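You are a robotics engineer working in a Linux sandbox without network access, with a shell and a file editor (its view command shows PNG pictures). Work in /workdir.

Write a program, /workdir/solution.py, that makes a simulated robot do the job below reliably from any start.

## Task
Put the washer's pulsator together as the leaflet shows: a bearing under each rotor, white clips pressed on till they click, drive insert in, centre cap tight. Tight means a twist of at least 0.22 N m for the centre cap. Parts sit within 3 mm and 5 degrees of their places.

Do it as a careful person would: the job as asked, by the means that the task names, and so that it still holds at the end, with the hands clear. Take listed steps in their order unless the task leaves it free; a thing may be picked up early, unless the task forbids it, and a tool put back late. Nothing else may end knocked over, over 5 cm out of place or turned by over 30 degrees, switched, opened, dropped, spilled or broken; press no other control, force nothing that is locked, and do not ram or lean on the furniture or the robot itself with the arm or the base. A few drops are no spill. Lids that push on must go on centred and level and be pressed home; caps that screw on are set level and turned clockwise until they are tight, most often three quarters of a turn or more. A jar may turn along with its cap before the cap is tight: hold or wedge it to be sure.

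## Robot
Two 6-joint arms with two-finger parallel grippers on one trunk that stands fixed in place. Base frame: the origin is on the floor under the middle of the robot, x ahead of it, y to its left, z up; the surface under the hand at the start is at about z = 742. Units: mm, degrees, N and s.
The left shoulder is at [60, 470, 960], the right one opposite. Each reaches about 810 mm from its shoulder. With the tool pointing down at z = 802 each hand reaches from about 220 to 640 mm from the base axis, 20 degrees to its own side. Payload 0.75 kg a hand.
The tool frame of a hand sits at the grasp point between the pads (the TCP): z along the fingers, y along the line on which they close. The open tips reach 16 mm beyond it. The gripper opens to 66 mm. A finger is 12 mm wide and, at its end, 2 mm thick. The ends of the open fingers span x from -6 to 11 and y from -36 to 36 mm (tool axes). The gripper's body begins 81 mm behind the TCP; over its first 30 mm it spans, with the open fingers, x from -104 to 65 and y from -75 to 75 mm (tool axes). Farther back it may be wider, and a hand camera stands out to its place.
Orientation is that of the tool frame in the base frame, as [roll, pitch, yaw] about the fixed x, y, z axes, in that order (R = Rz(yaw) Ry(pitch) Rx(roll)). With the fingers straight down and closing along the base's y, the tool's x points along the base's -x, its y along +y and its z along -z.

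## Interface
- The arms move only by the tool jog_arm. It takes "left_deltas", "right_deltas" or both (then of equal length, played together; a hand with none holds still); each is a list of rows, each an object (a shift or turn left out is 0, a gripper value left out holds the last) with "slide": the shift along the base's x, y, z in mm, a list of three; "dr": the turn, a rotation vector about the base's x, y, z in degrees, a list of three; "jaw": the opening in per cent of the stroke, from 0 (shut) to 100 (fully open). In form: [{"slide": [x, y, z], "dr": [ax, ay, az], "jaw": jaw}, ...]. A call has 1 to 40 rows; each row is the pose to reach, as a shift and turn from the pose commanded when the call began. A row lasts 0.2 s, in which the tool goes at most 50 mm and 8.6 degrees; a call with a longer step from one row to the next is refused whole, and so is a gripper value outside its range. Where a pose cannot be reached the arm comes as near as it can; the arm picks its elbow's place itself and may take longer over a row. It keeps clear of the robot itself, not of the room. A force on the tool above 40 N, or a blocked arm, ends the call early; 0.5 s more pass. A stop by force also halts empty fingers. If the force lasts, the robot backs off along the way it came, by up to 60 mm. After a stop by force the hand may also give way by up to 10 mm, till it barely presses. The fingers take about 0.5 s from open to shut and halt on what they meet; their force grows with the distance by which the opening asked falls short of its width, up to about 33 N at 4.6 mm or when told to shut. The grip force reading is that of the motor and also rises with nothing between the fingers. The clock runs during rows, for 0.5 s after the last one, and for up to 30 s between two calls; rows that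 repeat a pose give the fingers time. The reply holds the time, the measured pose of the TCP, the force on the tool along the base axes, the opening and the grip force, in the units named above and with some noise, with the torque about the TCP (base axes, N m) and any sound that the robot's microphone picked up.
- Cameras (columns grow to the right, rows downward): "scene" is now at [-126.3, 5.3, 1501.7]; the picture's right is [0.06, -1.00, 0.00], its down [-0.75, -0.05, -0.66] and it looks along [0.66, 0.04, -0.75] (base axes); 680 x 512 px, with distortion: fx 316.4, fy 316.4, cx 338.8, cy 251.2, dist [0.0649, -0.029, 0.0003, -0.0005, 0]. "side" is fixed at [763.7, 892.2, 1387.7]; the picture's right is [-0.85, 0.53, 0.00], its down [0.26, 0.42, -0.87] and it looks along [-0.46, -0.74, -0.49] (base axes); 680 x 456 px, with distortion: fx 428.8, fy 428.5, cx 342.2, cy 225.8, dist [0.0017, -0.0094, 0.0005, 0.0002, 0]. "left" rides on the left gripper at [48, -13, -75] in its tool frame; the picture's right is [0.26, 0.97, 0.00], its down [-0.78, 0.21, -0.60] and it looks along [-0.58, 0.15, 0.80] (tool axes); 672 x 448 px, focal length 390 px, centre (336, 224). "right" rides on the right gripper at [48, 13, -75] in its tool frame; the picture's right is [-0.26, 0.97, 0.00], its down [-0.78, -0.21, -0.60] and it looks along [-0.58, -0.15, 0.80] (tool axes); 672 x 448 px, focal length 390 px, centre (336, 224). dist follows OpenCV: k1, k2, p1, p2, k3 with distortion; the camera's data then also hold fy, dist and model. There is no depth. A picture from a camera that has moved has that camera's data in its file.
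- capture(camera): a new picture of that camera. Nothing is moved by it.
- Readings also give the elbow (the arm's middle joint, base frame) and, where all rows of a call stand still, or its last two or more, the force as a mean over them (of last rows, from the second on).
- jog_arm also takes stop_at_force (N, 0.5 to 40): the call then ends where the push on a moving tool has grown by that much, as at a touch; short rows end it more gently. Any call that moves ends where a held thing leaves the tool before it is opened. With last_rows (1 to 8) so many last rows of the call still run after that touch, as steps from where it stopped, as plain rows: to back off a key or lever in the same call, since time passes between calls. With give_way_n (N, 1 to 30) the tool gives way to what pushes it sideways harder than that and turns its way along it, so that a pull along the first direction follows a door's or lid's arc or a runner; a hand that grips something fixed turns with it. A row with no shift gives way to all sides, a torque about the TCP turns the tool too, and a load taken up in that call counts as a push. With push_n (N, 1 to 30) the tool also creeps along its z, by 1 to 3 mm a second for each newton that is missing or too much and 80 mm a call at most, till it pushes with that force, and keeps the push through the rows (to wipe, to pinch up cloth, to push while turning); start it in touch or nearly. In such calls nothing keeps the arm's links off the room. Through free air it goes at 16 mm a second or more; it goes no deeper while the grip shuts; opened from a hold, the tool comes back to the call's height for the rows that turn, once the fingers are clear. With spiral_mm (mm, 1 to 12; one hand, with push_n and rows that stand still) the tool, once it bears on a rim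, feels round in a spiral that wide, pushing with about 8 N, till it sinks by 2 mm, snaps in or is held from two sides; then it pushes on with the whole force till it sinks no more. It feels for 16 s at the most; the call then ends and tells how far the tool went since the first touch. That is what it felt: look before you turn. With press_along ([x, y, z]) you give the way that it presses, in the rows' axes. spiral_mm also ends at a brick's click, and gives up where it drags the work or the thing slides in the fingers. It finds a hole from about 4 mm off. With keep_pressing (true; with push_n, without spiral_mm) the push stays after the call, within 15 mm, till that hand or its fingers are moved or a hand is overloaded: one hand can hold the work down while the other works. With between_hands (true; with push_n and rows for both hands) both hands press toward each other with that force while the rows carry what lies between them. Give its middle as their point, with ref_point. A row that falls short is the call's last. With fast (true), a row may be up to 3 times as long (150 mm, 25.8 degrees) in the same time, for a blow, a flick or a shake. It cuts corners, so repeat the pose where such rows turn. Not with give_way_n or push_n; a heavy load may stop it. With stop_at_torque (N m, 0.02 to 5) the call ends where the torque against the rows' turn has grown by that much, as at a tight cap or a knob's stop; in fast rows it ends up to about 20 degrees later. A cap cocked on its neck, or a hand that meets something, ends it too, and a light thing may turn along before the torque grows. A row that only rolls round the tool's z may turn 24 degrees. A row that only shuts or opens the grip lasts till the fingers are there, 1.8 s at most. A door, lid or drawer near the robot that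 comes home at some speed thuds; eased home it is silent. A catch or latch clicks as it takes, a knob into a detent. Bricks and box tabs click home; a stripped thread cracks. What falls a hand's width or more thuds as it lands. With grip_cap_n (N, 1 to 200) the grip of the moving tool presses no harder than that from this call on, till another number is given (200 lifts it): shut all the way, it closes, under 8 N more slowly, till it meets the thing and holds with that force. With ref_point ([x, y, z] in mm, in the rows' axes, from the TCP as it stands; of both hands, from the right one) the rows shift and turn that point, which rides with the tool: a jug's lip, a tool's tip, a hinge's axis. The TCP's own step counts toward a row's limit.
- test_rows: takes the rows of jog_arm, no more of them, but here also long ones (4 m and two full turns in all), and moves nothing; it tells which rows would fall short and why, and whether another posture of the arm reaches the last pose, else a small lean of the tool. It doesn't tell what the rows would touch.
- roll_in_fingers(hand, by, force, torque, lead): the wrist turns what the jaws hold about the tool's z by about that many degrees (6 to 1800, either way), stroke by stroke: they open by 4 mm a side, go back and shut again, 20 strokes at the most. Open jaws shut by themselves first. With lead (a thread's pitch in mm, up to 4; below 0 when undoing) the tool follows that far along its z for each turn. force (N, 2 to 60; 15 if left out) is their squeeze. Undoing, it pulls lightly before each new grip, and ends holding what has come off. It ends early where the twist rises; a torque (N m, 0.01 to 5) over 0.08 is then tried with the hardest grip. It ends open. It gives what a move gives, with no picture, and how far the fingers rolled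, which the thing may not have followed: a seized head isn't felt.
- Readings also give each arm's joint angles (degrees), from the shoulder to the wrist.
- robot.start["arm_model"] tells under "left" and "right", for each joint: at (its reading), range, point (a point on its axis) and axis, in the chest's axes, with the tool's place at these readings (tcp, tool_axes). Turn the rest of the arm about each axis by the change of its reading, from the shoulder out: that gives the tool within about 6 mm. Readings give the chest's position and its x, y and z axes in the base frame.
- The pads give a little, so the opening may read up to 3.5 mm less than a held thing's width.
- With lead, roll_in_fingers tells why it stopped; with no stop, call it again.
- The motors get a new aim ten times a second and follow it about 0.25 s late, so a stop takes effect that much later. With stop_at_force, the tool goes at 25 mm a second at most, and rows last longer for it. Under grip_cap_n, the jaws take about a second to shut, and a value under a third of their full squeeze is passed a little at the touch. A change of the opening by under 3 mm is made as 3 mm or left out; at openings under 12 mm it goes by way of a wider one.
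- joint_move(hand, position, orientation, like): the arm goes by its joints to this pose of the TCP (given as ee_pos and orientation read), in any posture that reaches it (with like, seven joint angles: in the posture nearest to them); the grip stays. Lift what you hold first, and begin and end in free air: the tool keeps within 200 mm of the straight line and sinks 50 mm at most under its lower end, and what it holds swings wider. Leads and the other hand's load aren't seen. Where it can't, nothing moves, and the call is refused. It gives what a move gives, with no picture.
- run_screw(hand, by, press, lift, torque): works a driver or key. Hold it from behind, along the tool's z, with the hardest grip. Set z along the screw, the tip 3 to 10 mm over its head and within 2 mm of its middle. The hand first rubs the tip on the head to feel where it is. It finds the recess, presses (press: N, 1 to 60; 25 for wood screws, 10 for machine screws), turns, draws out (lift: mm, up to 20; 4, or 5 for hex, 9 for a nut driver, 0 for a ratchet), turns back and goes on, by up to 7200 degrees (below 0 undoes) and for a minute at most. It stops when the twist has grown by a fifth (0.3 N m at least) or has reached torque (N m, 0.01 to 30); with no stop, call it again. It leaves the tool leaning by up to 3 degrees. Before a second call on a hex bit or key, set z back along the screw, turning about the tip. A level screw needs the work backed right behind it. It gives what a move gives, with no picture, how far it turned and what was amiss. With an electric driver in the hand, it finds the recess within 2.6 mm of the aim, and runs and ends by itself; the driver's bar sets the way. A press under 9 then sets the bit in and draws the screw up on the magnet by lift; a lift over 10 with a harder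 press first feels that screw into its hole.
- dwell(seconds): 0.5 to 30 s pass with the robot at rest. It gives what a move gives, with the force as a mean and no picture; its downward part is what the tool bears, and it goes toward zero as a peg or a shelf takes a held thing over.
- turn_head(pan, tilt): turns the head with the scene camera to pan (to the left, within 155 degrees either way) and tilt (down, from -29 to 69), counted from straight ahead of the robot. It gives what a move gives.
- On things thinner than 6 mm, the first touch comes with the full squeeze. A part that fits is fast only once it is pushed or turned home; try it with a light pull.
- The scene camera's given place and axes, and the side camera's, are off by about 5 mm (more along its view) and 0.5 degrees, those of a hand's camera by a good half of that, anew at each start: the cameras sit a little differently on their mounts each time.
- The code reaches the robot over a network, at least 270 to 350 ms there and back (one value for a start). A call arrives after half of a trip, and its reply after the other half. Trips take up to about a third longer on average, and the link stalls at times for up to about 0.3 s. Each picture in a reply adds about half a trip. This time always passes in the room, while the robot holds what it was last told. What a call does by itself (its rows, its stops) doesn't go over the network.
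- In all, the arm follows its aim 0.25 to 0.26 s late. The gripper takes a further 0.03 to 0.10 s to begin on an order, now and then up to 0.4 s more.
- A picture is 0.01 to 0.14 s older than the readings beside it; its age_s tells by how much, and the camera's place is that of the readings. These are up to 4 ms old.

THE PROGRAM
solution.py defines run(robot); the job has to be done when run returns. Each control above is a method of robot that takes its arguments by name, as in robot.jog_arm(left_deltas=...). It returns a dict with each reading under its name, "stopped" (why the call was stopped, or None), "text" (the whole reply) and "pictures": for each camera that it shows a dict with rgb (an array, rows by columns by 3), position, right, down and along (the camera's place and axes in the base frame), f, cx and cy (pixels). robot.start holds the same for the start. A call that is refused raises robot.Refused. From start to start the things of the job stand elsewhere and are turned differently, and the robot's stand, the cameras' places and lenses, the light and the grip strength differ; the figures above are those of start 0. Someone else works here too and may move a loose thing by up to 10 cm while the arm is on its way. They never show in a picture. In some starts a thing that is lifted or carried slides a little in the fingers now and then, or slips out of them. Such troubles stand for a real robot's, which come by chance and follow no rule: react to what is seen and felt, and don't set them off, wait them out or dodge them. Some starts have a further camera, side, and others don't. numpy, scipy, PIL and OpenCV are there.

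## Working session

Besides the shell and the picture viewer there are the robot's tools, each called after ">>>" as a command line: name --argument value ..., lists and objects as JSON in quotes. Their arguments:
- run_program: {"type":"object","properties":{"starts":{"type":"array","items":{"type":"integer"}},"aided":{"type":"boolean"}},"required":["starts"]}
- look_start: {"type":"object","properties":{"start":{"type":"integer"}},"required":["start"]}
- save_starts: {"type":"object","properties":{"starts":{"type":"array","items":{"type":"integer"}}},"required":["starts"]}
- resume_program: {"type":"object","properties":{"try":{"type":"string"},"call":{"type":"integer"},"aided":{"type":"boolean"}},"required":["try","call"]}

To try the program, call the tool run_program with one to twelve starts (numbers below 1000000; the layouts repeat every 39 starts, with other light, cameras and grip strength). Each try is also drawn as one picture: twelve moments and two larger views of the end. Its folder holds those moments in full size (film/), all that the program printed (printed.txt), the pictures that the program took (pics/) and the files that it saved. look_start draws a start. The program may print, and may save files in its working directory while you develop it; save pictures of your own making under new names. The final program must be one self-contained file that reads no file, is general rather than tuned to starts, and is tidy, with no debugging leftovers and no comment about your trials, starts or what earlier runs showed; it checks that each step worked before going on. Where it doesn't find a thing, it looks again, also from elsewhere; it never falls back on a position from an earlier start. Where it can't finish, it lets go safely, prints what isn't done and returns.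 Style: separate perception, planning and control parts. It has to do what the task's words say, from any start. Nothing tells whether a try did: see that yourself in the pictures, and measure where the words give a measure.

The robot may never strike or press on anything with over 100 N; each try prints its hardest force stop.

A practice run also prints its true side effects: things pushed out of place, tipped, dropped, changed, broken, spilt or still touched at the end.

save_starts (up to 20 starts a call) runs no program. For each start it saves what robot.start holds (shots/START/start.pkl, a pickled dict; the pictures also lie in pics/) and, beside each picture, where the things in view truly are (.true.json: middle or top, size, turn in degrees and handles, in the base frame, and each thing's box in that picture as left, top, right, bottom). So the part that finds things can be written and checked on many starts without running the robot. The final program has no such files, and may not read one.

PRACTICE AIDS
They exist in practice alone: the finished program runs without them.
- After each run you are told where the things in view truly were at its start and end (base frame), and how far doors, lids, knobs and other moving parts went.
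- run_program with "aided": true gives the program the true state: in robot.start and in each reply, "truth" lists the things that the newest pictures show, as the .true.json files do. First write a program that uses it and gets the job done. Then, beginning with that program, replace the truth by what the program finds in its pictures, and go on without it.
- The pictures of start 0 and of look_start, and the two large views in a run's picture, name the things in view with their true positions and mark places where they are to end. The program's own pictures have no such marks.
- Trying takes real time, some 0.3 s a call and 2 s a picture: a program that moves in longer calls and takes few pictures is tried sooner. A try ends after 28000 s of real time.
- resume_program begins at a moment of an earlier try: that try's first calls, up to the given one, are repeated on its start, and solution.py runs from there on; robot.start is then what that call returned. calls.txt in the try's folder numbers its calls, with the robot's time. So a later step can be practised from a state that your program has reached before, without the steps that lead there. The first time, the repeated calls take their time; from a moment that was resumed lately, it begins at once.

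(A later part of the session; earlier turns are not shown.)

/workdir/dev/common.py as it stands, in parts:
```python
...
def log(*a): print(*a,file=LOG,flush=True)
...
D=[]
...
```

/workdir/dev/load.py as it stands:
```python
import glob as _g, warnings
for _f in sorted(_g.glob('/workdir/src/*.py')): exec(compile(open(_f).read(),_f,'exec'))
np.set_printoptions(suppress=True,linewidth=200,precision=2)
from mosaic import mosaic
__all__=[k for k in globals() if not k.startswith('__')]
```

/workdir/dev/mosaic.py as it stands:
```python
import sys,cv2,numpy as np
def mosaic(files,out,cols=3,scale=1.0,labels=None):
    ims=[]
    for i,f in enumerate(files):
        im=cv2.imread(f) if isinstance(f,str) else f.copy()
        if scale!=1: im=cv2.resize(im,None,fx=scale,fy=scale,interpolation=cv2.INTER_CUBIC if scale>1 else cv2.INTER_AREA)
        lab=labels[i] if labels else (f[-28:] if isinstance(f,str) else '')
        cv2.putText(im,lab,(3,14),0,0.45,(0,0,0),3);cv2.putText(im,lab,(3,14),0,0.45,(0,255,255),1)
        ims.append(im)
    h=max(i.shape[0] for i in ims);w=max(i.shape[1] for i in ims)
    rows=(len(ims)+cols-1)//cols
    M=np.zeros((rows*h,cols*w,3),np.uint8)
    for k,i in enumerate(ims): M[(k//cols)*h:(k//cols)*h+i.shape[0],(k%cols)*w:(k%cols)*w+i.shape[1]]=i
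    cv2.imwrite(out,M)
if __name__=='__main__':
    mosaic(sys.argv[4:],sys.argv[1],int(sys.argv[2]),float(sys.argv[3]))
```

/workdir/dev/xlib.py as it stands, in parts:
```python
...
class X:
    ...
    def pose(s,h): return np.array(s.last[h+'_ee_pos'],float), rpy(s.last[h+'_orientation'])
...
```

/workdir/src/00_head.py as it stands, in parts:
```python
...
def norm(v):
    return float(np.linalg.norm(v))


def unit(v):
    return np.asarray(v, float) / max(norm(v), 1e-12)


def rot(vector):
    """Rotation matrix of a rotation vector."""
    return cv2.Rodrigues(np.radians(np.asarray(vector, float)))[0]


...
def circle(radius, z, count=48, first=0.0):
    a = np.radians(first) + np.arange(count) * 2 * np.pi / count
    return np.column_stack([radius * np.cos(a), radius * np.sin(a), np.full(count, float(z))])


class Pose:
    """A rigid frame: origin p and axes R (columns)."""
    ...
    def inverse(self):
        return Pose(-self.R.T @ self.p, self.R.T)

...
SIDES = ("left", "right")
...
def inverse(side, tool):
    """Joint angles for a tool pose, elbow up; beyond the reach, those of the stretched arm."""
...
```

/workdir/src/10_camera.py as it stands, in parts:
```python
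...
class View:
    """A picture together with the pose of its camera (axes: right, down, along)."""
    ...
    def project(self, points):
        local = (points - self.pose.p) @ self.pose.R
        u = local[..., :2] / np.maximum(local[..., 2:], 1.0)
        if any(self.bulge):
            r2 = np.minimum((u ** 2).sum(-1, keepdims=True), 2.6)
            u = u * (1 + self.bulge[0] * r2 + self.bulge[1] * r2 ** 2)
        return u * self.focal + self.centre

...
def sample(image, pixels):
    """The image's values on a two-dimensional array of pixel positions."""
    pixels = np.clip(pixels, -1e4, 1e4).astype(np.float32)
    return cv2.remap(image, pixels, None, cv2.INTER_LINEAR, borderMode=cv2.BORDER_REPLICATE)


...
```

```bash
cd /workdir/dev && python -c "
from load import *
import pickle
L=sum([pickle.load(open(f'../runs/012_start{n}/log.pkl','rb')) for n in (4,21)],[])
for m in range(7):
    E=np.array([e for k,e in L if k==m])
    print(m,'rms xy by step',np.sqrt((E[:,:,:2]**2).sum(2).mean(0)),'axes',np.sqrt((E[:,3:]**2).mean((0,1))),'within-run',E[:,1:,:3].std(1).mean(0))
print(L[0][1]);print(L[7][1]);print(L[5][1][:,:3].T)
"
```

```text
0 rms xy by step [1.28 1.24 1.07 1.22 1.   1.17 1.08 0.96 1.08] axes [0.99 0.46 1.38 0.09 0.29 0.34 0.2  0.25 0.29] within-run [0.28 0.18 0.52]
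1 rms xy by step [1.06 0.69 0.61 0.69 0.6  0.6  0.67 0.5  0.57] axes [0.43 0.43 0.55 0.08 0.12 0.19 0.24 0.23 0.38] within-run [0.41 0.21 0.54]
2 rms xy by step [1.03 0.61 0.65 0.64 0.61 0.71 0.82 0.55 0.6 ] axes [0.49 0.45 0.74 0.08 0.14 0.29 0.22 0.32 0.33] within-run [0.44 0.27 0.66]
3 rms xy by step [1.15 1.2  1.06 1.16 1.   1.08 1.14 1.27 1.29] axes [0.94 0.69 1.4  0.1  0.29 0.35 0.25 0.28 0.34] within-run [0.33 0.23 0.4 ]
4 rms xy by step [1.32 0.9  0.65 0.54 0.52 0.49 0.71 0.75 1.05] axes [0.5  0.49 1.88 0.1  0.35 0.33 0.22 0.39 0.22] within-run [0.45 0.32 0.74]
5 rms xy by step [1.28 1.21 0.95 0.87 0.65 0.62 0.59 0.6  0.55] axes [0.54 0.38 0.98 0.11 0.15 0.29 0.25 0.32 0.23] within-run [0.36 0.25 0.71]
6 rms xy by step [1.25 1.28 1.28 1.2  1.15 0.96 1.11 1.25 1.3 ] axes [0.95 0.68 1.6  0.08 0.27 0.34 0.23 0.3  0.23] within-run [0.3  0.15 0.45]
[[-0.18 -0.26 -1.61 -0.03 -0.04  0.39  0.   -0.35  0.18]
 [-0.04 -0.24 -0.21 -0.02  0.08 -0.1  -0.01  0.11  0.16]
 [-0.41 -0.22 -2.1  -0.02  0.07  0.27 -0.02 -0.18  0.16]
 [ 0.17 -0.28 -0.2  -0.03  0.03 -0.01  0.01 -0.04  0.14]
 [-0.06 -0.1  -1.8  -0.01  0.14  0.1  -0.01 -0.12  0.1 ]
 [-0.33 -0.14 -1.4  -0.01  0.07  0.15 -0.   -0.08  0.09]
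 [ 0.26 -0.34  0.7  -0.02  0.04 -0.2  -0.04  0.14  0.07]
 [ 0.22 -0.06  0.28 -0.01  0.   -0.06  0.01  0.01  0.07]
 [-0.07  0.17  0.59  0.02 -0.09  0.05 -0.01 -0.01  0.08]]
[[-0.68  0.97  0.19  0.1  -0.16  0.24 -0.02 -0.09 -0.25]
 [-0.38  0.9   0.79  0.1  -0.14  0.1  -0.01  0.   -0.34]
 [-0.3   1.07  0.9   0.11 -0.15  0.1  -0.01 -0.02 -0.34]
 [-0.41  0.45  0.48  0.05 -0.14  0.16 -0.03 -0.07 -0.29]
 [ 0.05  0.5   0.8   0.05 -0.09  0.03 -0.01 -0.04 -0.37]
 [-0.03  0.33  0.48  0.04 -0.09  0.09 -0.09 -0.09 -0.29]
 [-0.42  0.45  0.49  0.05 -0.16  0.21 -0.08 -0.12 -0.29]
 [-0.53 -0.66  0.89 -0.08 -0.26  0.31 -0.02 -0.23 -0.42]
 [-0.42 -0.49  1.59 -0.06 -0.26  0.17  0.03 -0.06 -0.51]]
[[ 0.39  0.39  0.39 -1.04 -1.04 -1.04 -0.34 -0.34 -0.21]
 [ 0.18  0.18  0.18  0.27  0.27  0.27  0.36  0.36  0.38]
 [-0.21 -0.21 -0.21 -0.11 -0.11 -0.11  1.09  1.09  1.09]]
```

```bash
cd /workdir/dev
python -c "
from load import *
import pickle
for names,out in ((('rotor bearing','small rotor'),'a'),(('drive insert','rotor clip','centre cap'),'b')):
  ims=[];lab=[]
  for nm in names:
    k=0
    for n in (0,2,14,17):
      for d in pickle.load(open(f'../runs/010_start{n}/D.pkl','rb')):
        if d['tag']==nm:
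            k+=1
            if out=='a' and k%(4 if nm[0]=='r' else 3) not in ((0,3) if nm[0]=='r' else (1,2)): continue
            v=View(d['pic'],Pose(*d['cam'])); c=np.array(d['t']['centre']); u=v.project(c); r=int(max(d['t']['size'])*390/norm(c-v.pose.p)*0.7+28)
            im=cv2.getRectSubPix(v.rgb,(2*r,2*r),tuple(map(float,u))); ims.append(cv2.resize(im,(230,230),interpolation=cv2.INTER_CUBIC)[...,::-1]); lab.append(f\"{n} {d['t'].get('tilt')}\")
  mosaic(ims,f'../tmp/{out}.png',7,labels=lab)
"
```

```text
(no output)
```

View /workdir/tmp/a.png

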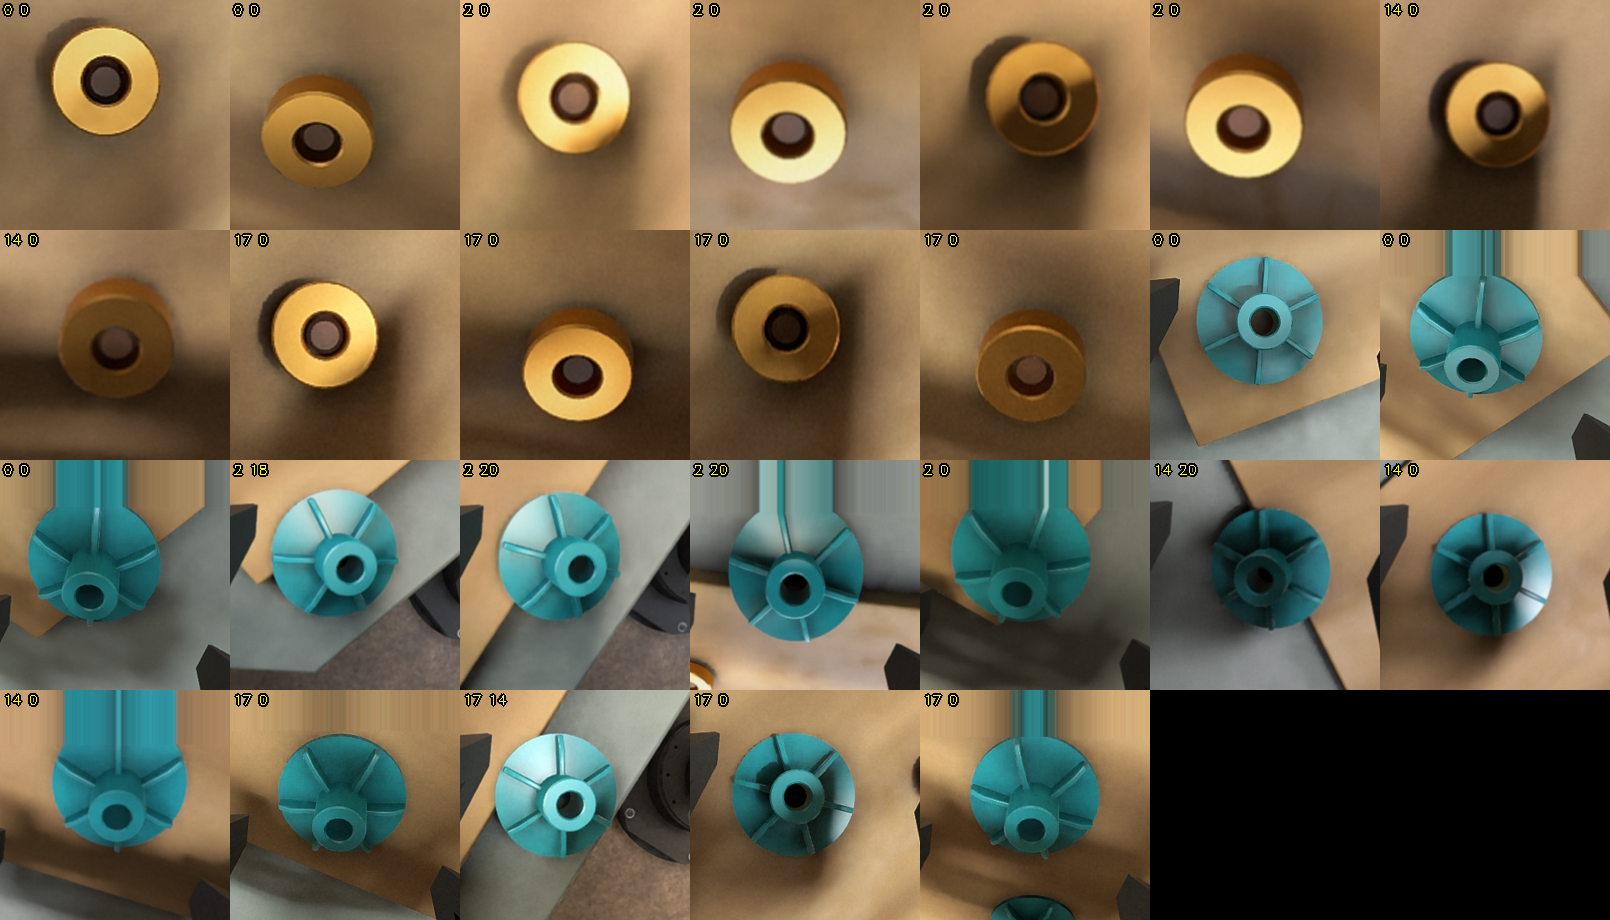

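View /workdir/tmp/b.png

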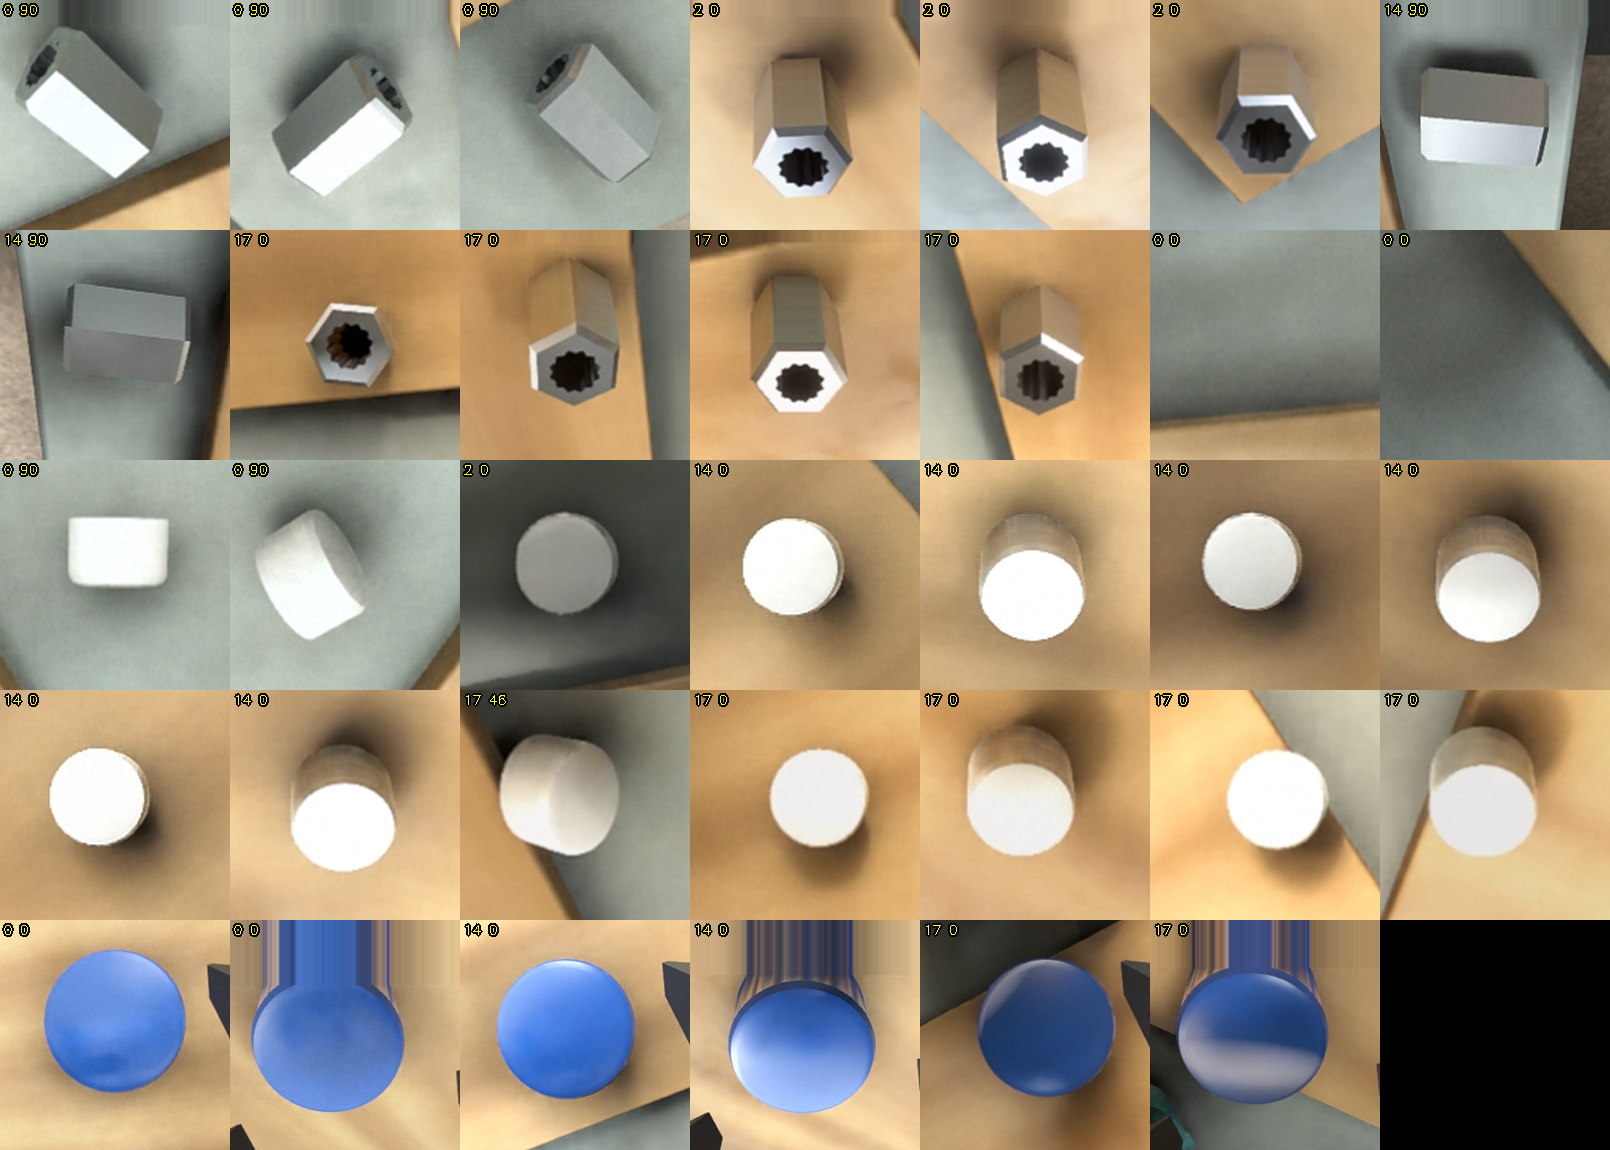

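```bash
cd /workdir/dev && python -c "
from load import *
import pickle
D=[d for d in pickle.load(open(f'../runs/010_start0/D.pkl','rb')) if d['tag']=='fingers']
print([d['gap'] for d in D])
g=lambda im:(255*(im/255.)**0.6).astype(np.uint8)[...,::-1].copy()
mosaic([g(D[i]['pic']['rgb']) for i in (7,9,10,12)],'../tmp/a.png',2,1.2)
"
```

```text
[66.0, 52.0, 37.9, 24.0, 12.0, 0.0, 65.7, 66.0, 52.0, 37.9, 24.0, 12.0, 0.0, 66.0]
```

View /workdir/tmp/a.png

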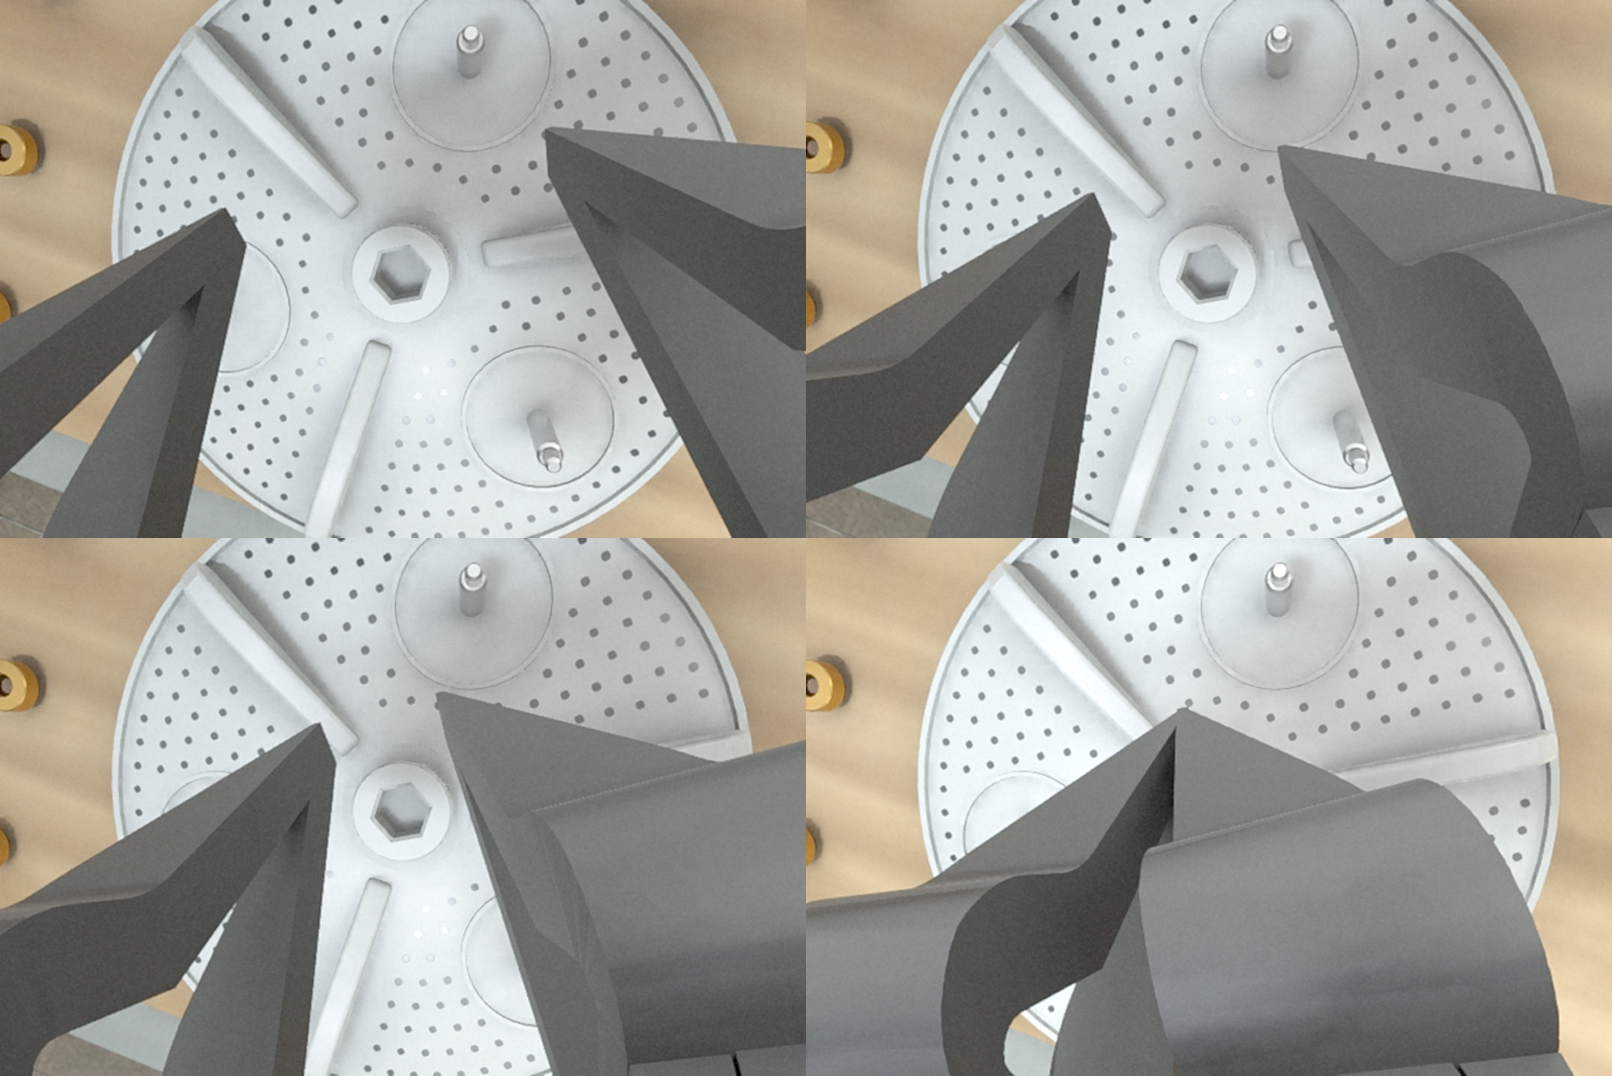

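```bash
cd /workdir/dev && cat > fing0.py <<'EOF'
from load import *
import pickle
cams=[]
for n in (0,2,14,17):
    D=[d for d in pickle.load(open(f'../runs/010_start{n}/D.pkl','rb')) if d['tag']=='fingers']
    for s in SIDES:
        l=[d for d in D if d['side']==s][:4]
        cams.append((Pose(*l[0]['tool']).inverse()@Pose(*l[0]['cam']),l))
def lines(m,gap):
    xa,xb,t,xc,xd,T=m; out=[]
    for s in (1,-1):
        f=lambda x,y,z:np.array([x,s*(gap/2+y),z])
        out+=[(f(xa,0,16),f(xb,0,16),f(0,5,0),.15,.85,6),(f(xa,0,16),f(xc,0,-30),f(5,5,0),.03,.8,12),(f(xb,t,16),f(xd,T,-30),f(0,0,0),.03,.6,12)]
    return out
def pts(m,gap,v):
    P=[];N=[]
    for a,b,ins,s0,s1,n in lines(m,gap):
        u=v.project(a+np.linspace(s0,s1,n)[:,None]*(b-a)); d=unit(u[-1]-u[0]); nn=np.array([-d[1],d[0]])
        if nn@(v.project(ins)-u[0])>0: nn=-nn
        P.append(u);N+=[nn]*n
    return np.vstack(P),np.array(N)
def mount(x,i): c=cams[i][0]; y=x[6+6*i:12+6*i]; return Pose(c.p+y[:3],rot(y[3:])@c.R)
x=np.r_[-6,6,2,-16,16,22,np.zeros(6*len(cams))]
for R in (25,25,12,5,3):
    obs=[]
    for i,(c,l) in enumerate(cams):
        for d in l:
            v=View(d['pic'],mount(x,i)); P,N=pts(x[:6],d['gap'],v); t=np.arange(-R-2,R+2.1,.25)
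            g=sample(cv2.GaussianBlur(v.rgb.astype(np.float32).mean(2),(0,0),.8),P[:,None]+N[:,None]*t[:,None]); g=g[:,8:]-g[:,:-8]
            obs.append((i,d,P+N*t[4:-4][g.argmax(1)][:,None],N))
    def res(x):
        return np.concatenate([((pts(x[:6],d['gap'],View(d['pic'],mount(x,i)))[0]-P)*N).sum(1) for i,d,P,N in obs]+[(x[6:].reshape(-1,6)/[3,3,3,.5,.5,.5]).ravel()])
    r=least_squares(res,x,loss='soft_l1',f_scale=.5,max_nfev=10); x=r.x; print(x[:6],np.median(abs(r.fun)))
print(x[6:].reshape(-1,6))
ims=[]
for i in (0,1):
  for d in cams[i][1][::3]:
    v=View(d['pic'],mount(x,i)); im=v.rgb[...,::-1].copy()
    for u in pts(x[:6],d['gap'],v)[0]: cv2.circle(im,tuple(np.round(u).astype(int)),1,(0,0,255),-1)
    ims.append(im)
mosaic(ims,'../tmp/a.png',2)
pickle.dump([((mount(x,i).p,mount(x,i).R),cams[i][1]) for i in range(8)],open('../tmp/fing.pkl','wb'))
EOF
python fing0.py
```

```text
[ -2.51   6.15   2.06 -12.74  16.19  22.11] 1.0046981542879996
[ -3.3    6.3    1.61 -11.35  16.26  21.74] 0.5020656253205068
[ 0.64 10.51  1.61 -6.56 20.82 15.82] 0.5613699086258063
[-1.89  8.06  1.39 -8.23 19.02 16.62] 0.5082138792161861
[-1.87  8.15  1.24 -8.21 18.91 17.01] 0.47412999000881517
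[[-0.24  3.22 -1.26  1.79  0.1   0.53]
 [-0.18 -3.26 -1.04 -1.79 -0.1  -0.9 ]
 [ 0.23  3.42 -0.13  1.67 -0.11  0.73]
 [ 0.07 -3.78 -0.08 -2.1  -0.13 -0.63]
 [ 0.07  1.93 -1.45  1.12 -0.04  0.19]
 [-0.05 -3.5  -2.13 -1.94  0.1  -0.6 ]
 [ 0.13  2.11 -1.45  1.58 -0.06 -0.13]
 [-0.05 -4.41 -1.42 -2.12 -0.07 -0.74]]
```

View /workdir/tmp/a.png

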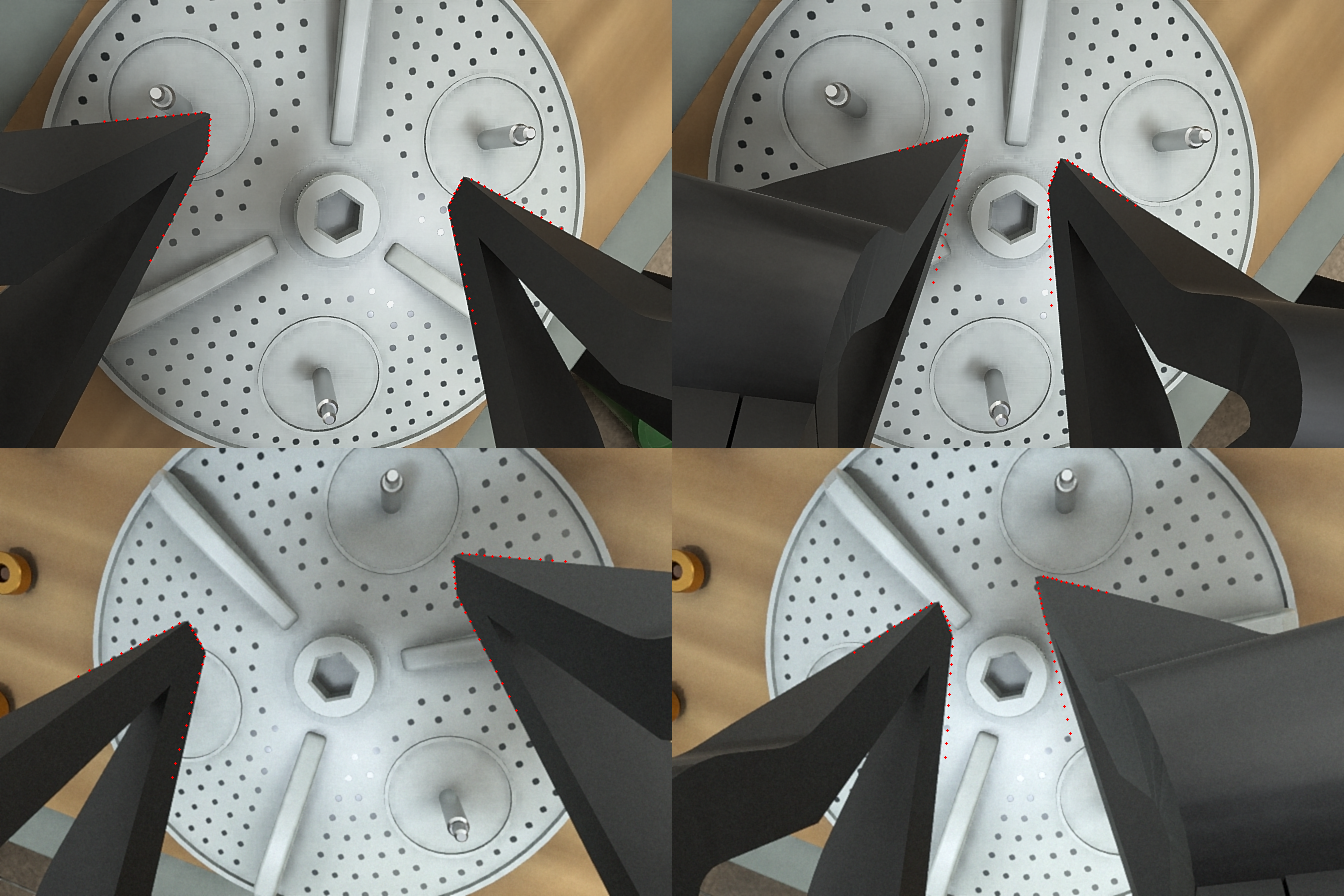

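```bash
cd /workdir/dev && python - <<'EOF'
s=open('fing0.py').read()
s=s.replace('''    xa,xb,t,xc,xd,T=m; out=[]
    for s in (1,-1):
''','''    out=[]
    for s in (1,-1):
        xa,xb,t,xc,xd,T,y0,yc=m[:8] if s>0 else m[8:]
''').replace('f(xa,0,16),f(xb,0,16)','f(xa,y0,16),f(xb,y0,16)').replace('f(xa,0,16),f(xc,0,-30)','f(xa,y0,16),f(xc,yc,-30)')
s=s.replace('x[6+6*i:12+6*i]','x[16+6*i:22+6*i]').replace('x[:6]','x[:16]').replace('x[6:]','x[16:]').replace('np.r_[-6,6,2,-16,16,22,','np.r_[[-3,7,2,-12,17,20,0,2]*2,')
open('fing0.py','w').write(s)
EOF
python fing0.py
```

```text
[ -2.87   7.38   2.18 -12.45  17.64  20.31   0.     2.4   -2.78   7.49   2.16 -12.4   17.73  20.28   0.04   2.2 ] 0.49501239702925776
[ -2.34   7.72   1.98 -15.19  17.95  20.36   0.     3.48  -2.26   7.77   1.88 -14.86  18.01  20.28   0.01   3.27] 0.27192037039411554
[ -1.4    8.36   2.05 -17.7   17.79  21.91   0.03   4.57  -1.47   8.18   2.29 -17.85  17.62  21.98  -0.12   4.38] 0.2132777418108412
[ -1.43   8.33   2.05 -17.92  17.71  21.9   -0.02   4.56  -1.52   8.21   2.33 -17.91  17.64  22.04  -0.06   4.47] 0.22196851368848491
[ -1.41   8.35   2.02 -17.95  17.71  21.98  -0.01   4.59  -1.52   8.24   2.21 -17.92  17.57  22.27  -0.08   4.45] 0.23901339425667295
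[[ 0.04 -0.45 -0.4   0.01 -0.02 -0.3 ]
 [-0.2   0.32 -0.17  0.07 -0.05 -0.2 ]
 [ 0.15  0.03  0.55 -0.06  0.02  0.03]
 [-0.2   0.52  1.02  0.06 -0.    0.24]
 [ 0.16 -0.59 -0.91 -0.12  0.05 -0.24]
 [-0.06  0.44 -1.28 -0.02  0.1   0.15]
 [ 0.25 -0.96 -0.83  0.09 -0.02 -0.74]
 [-0.14  0.58 -0.42  0.18 -0.05  0.34]]
```

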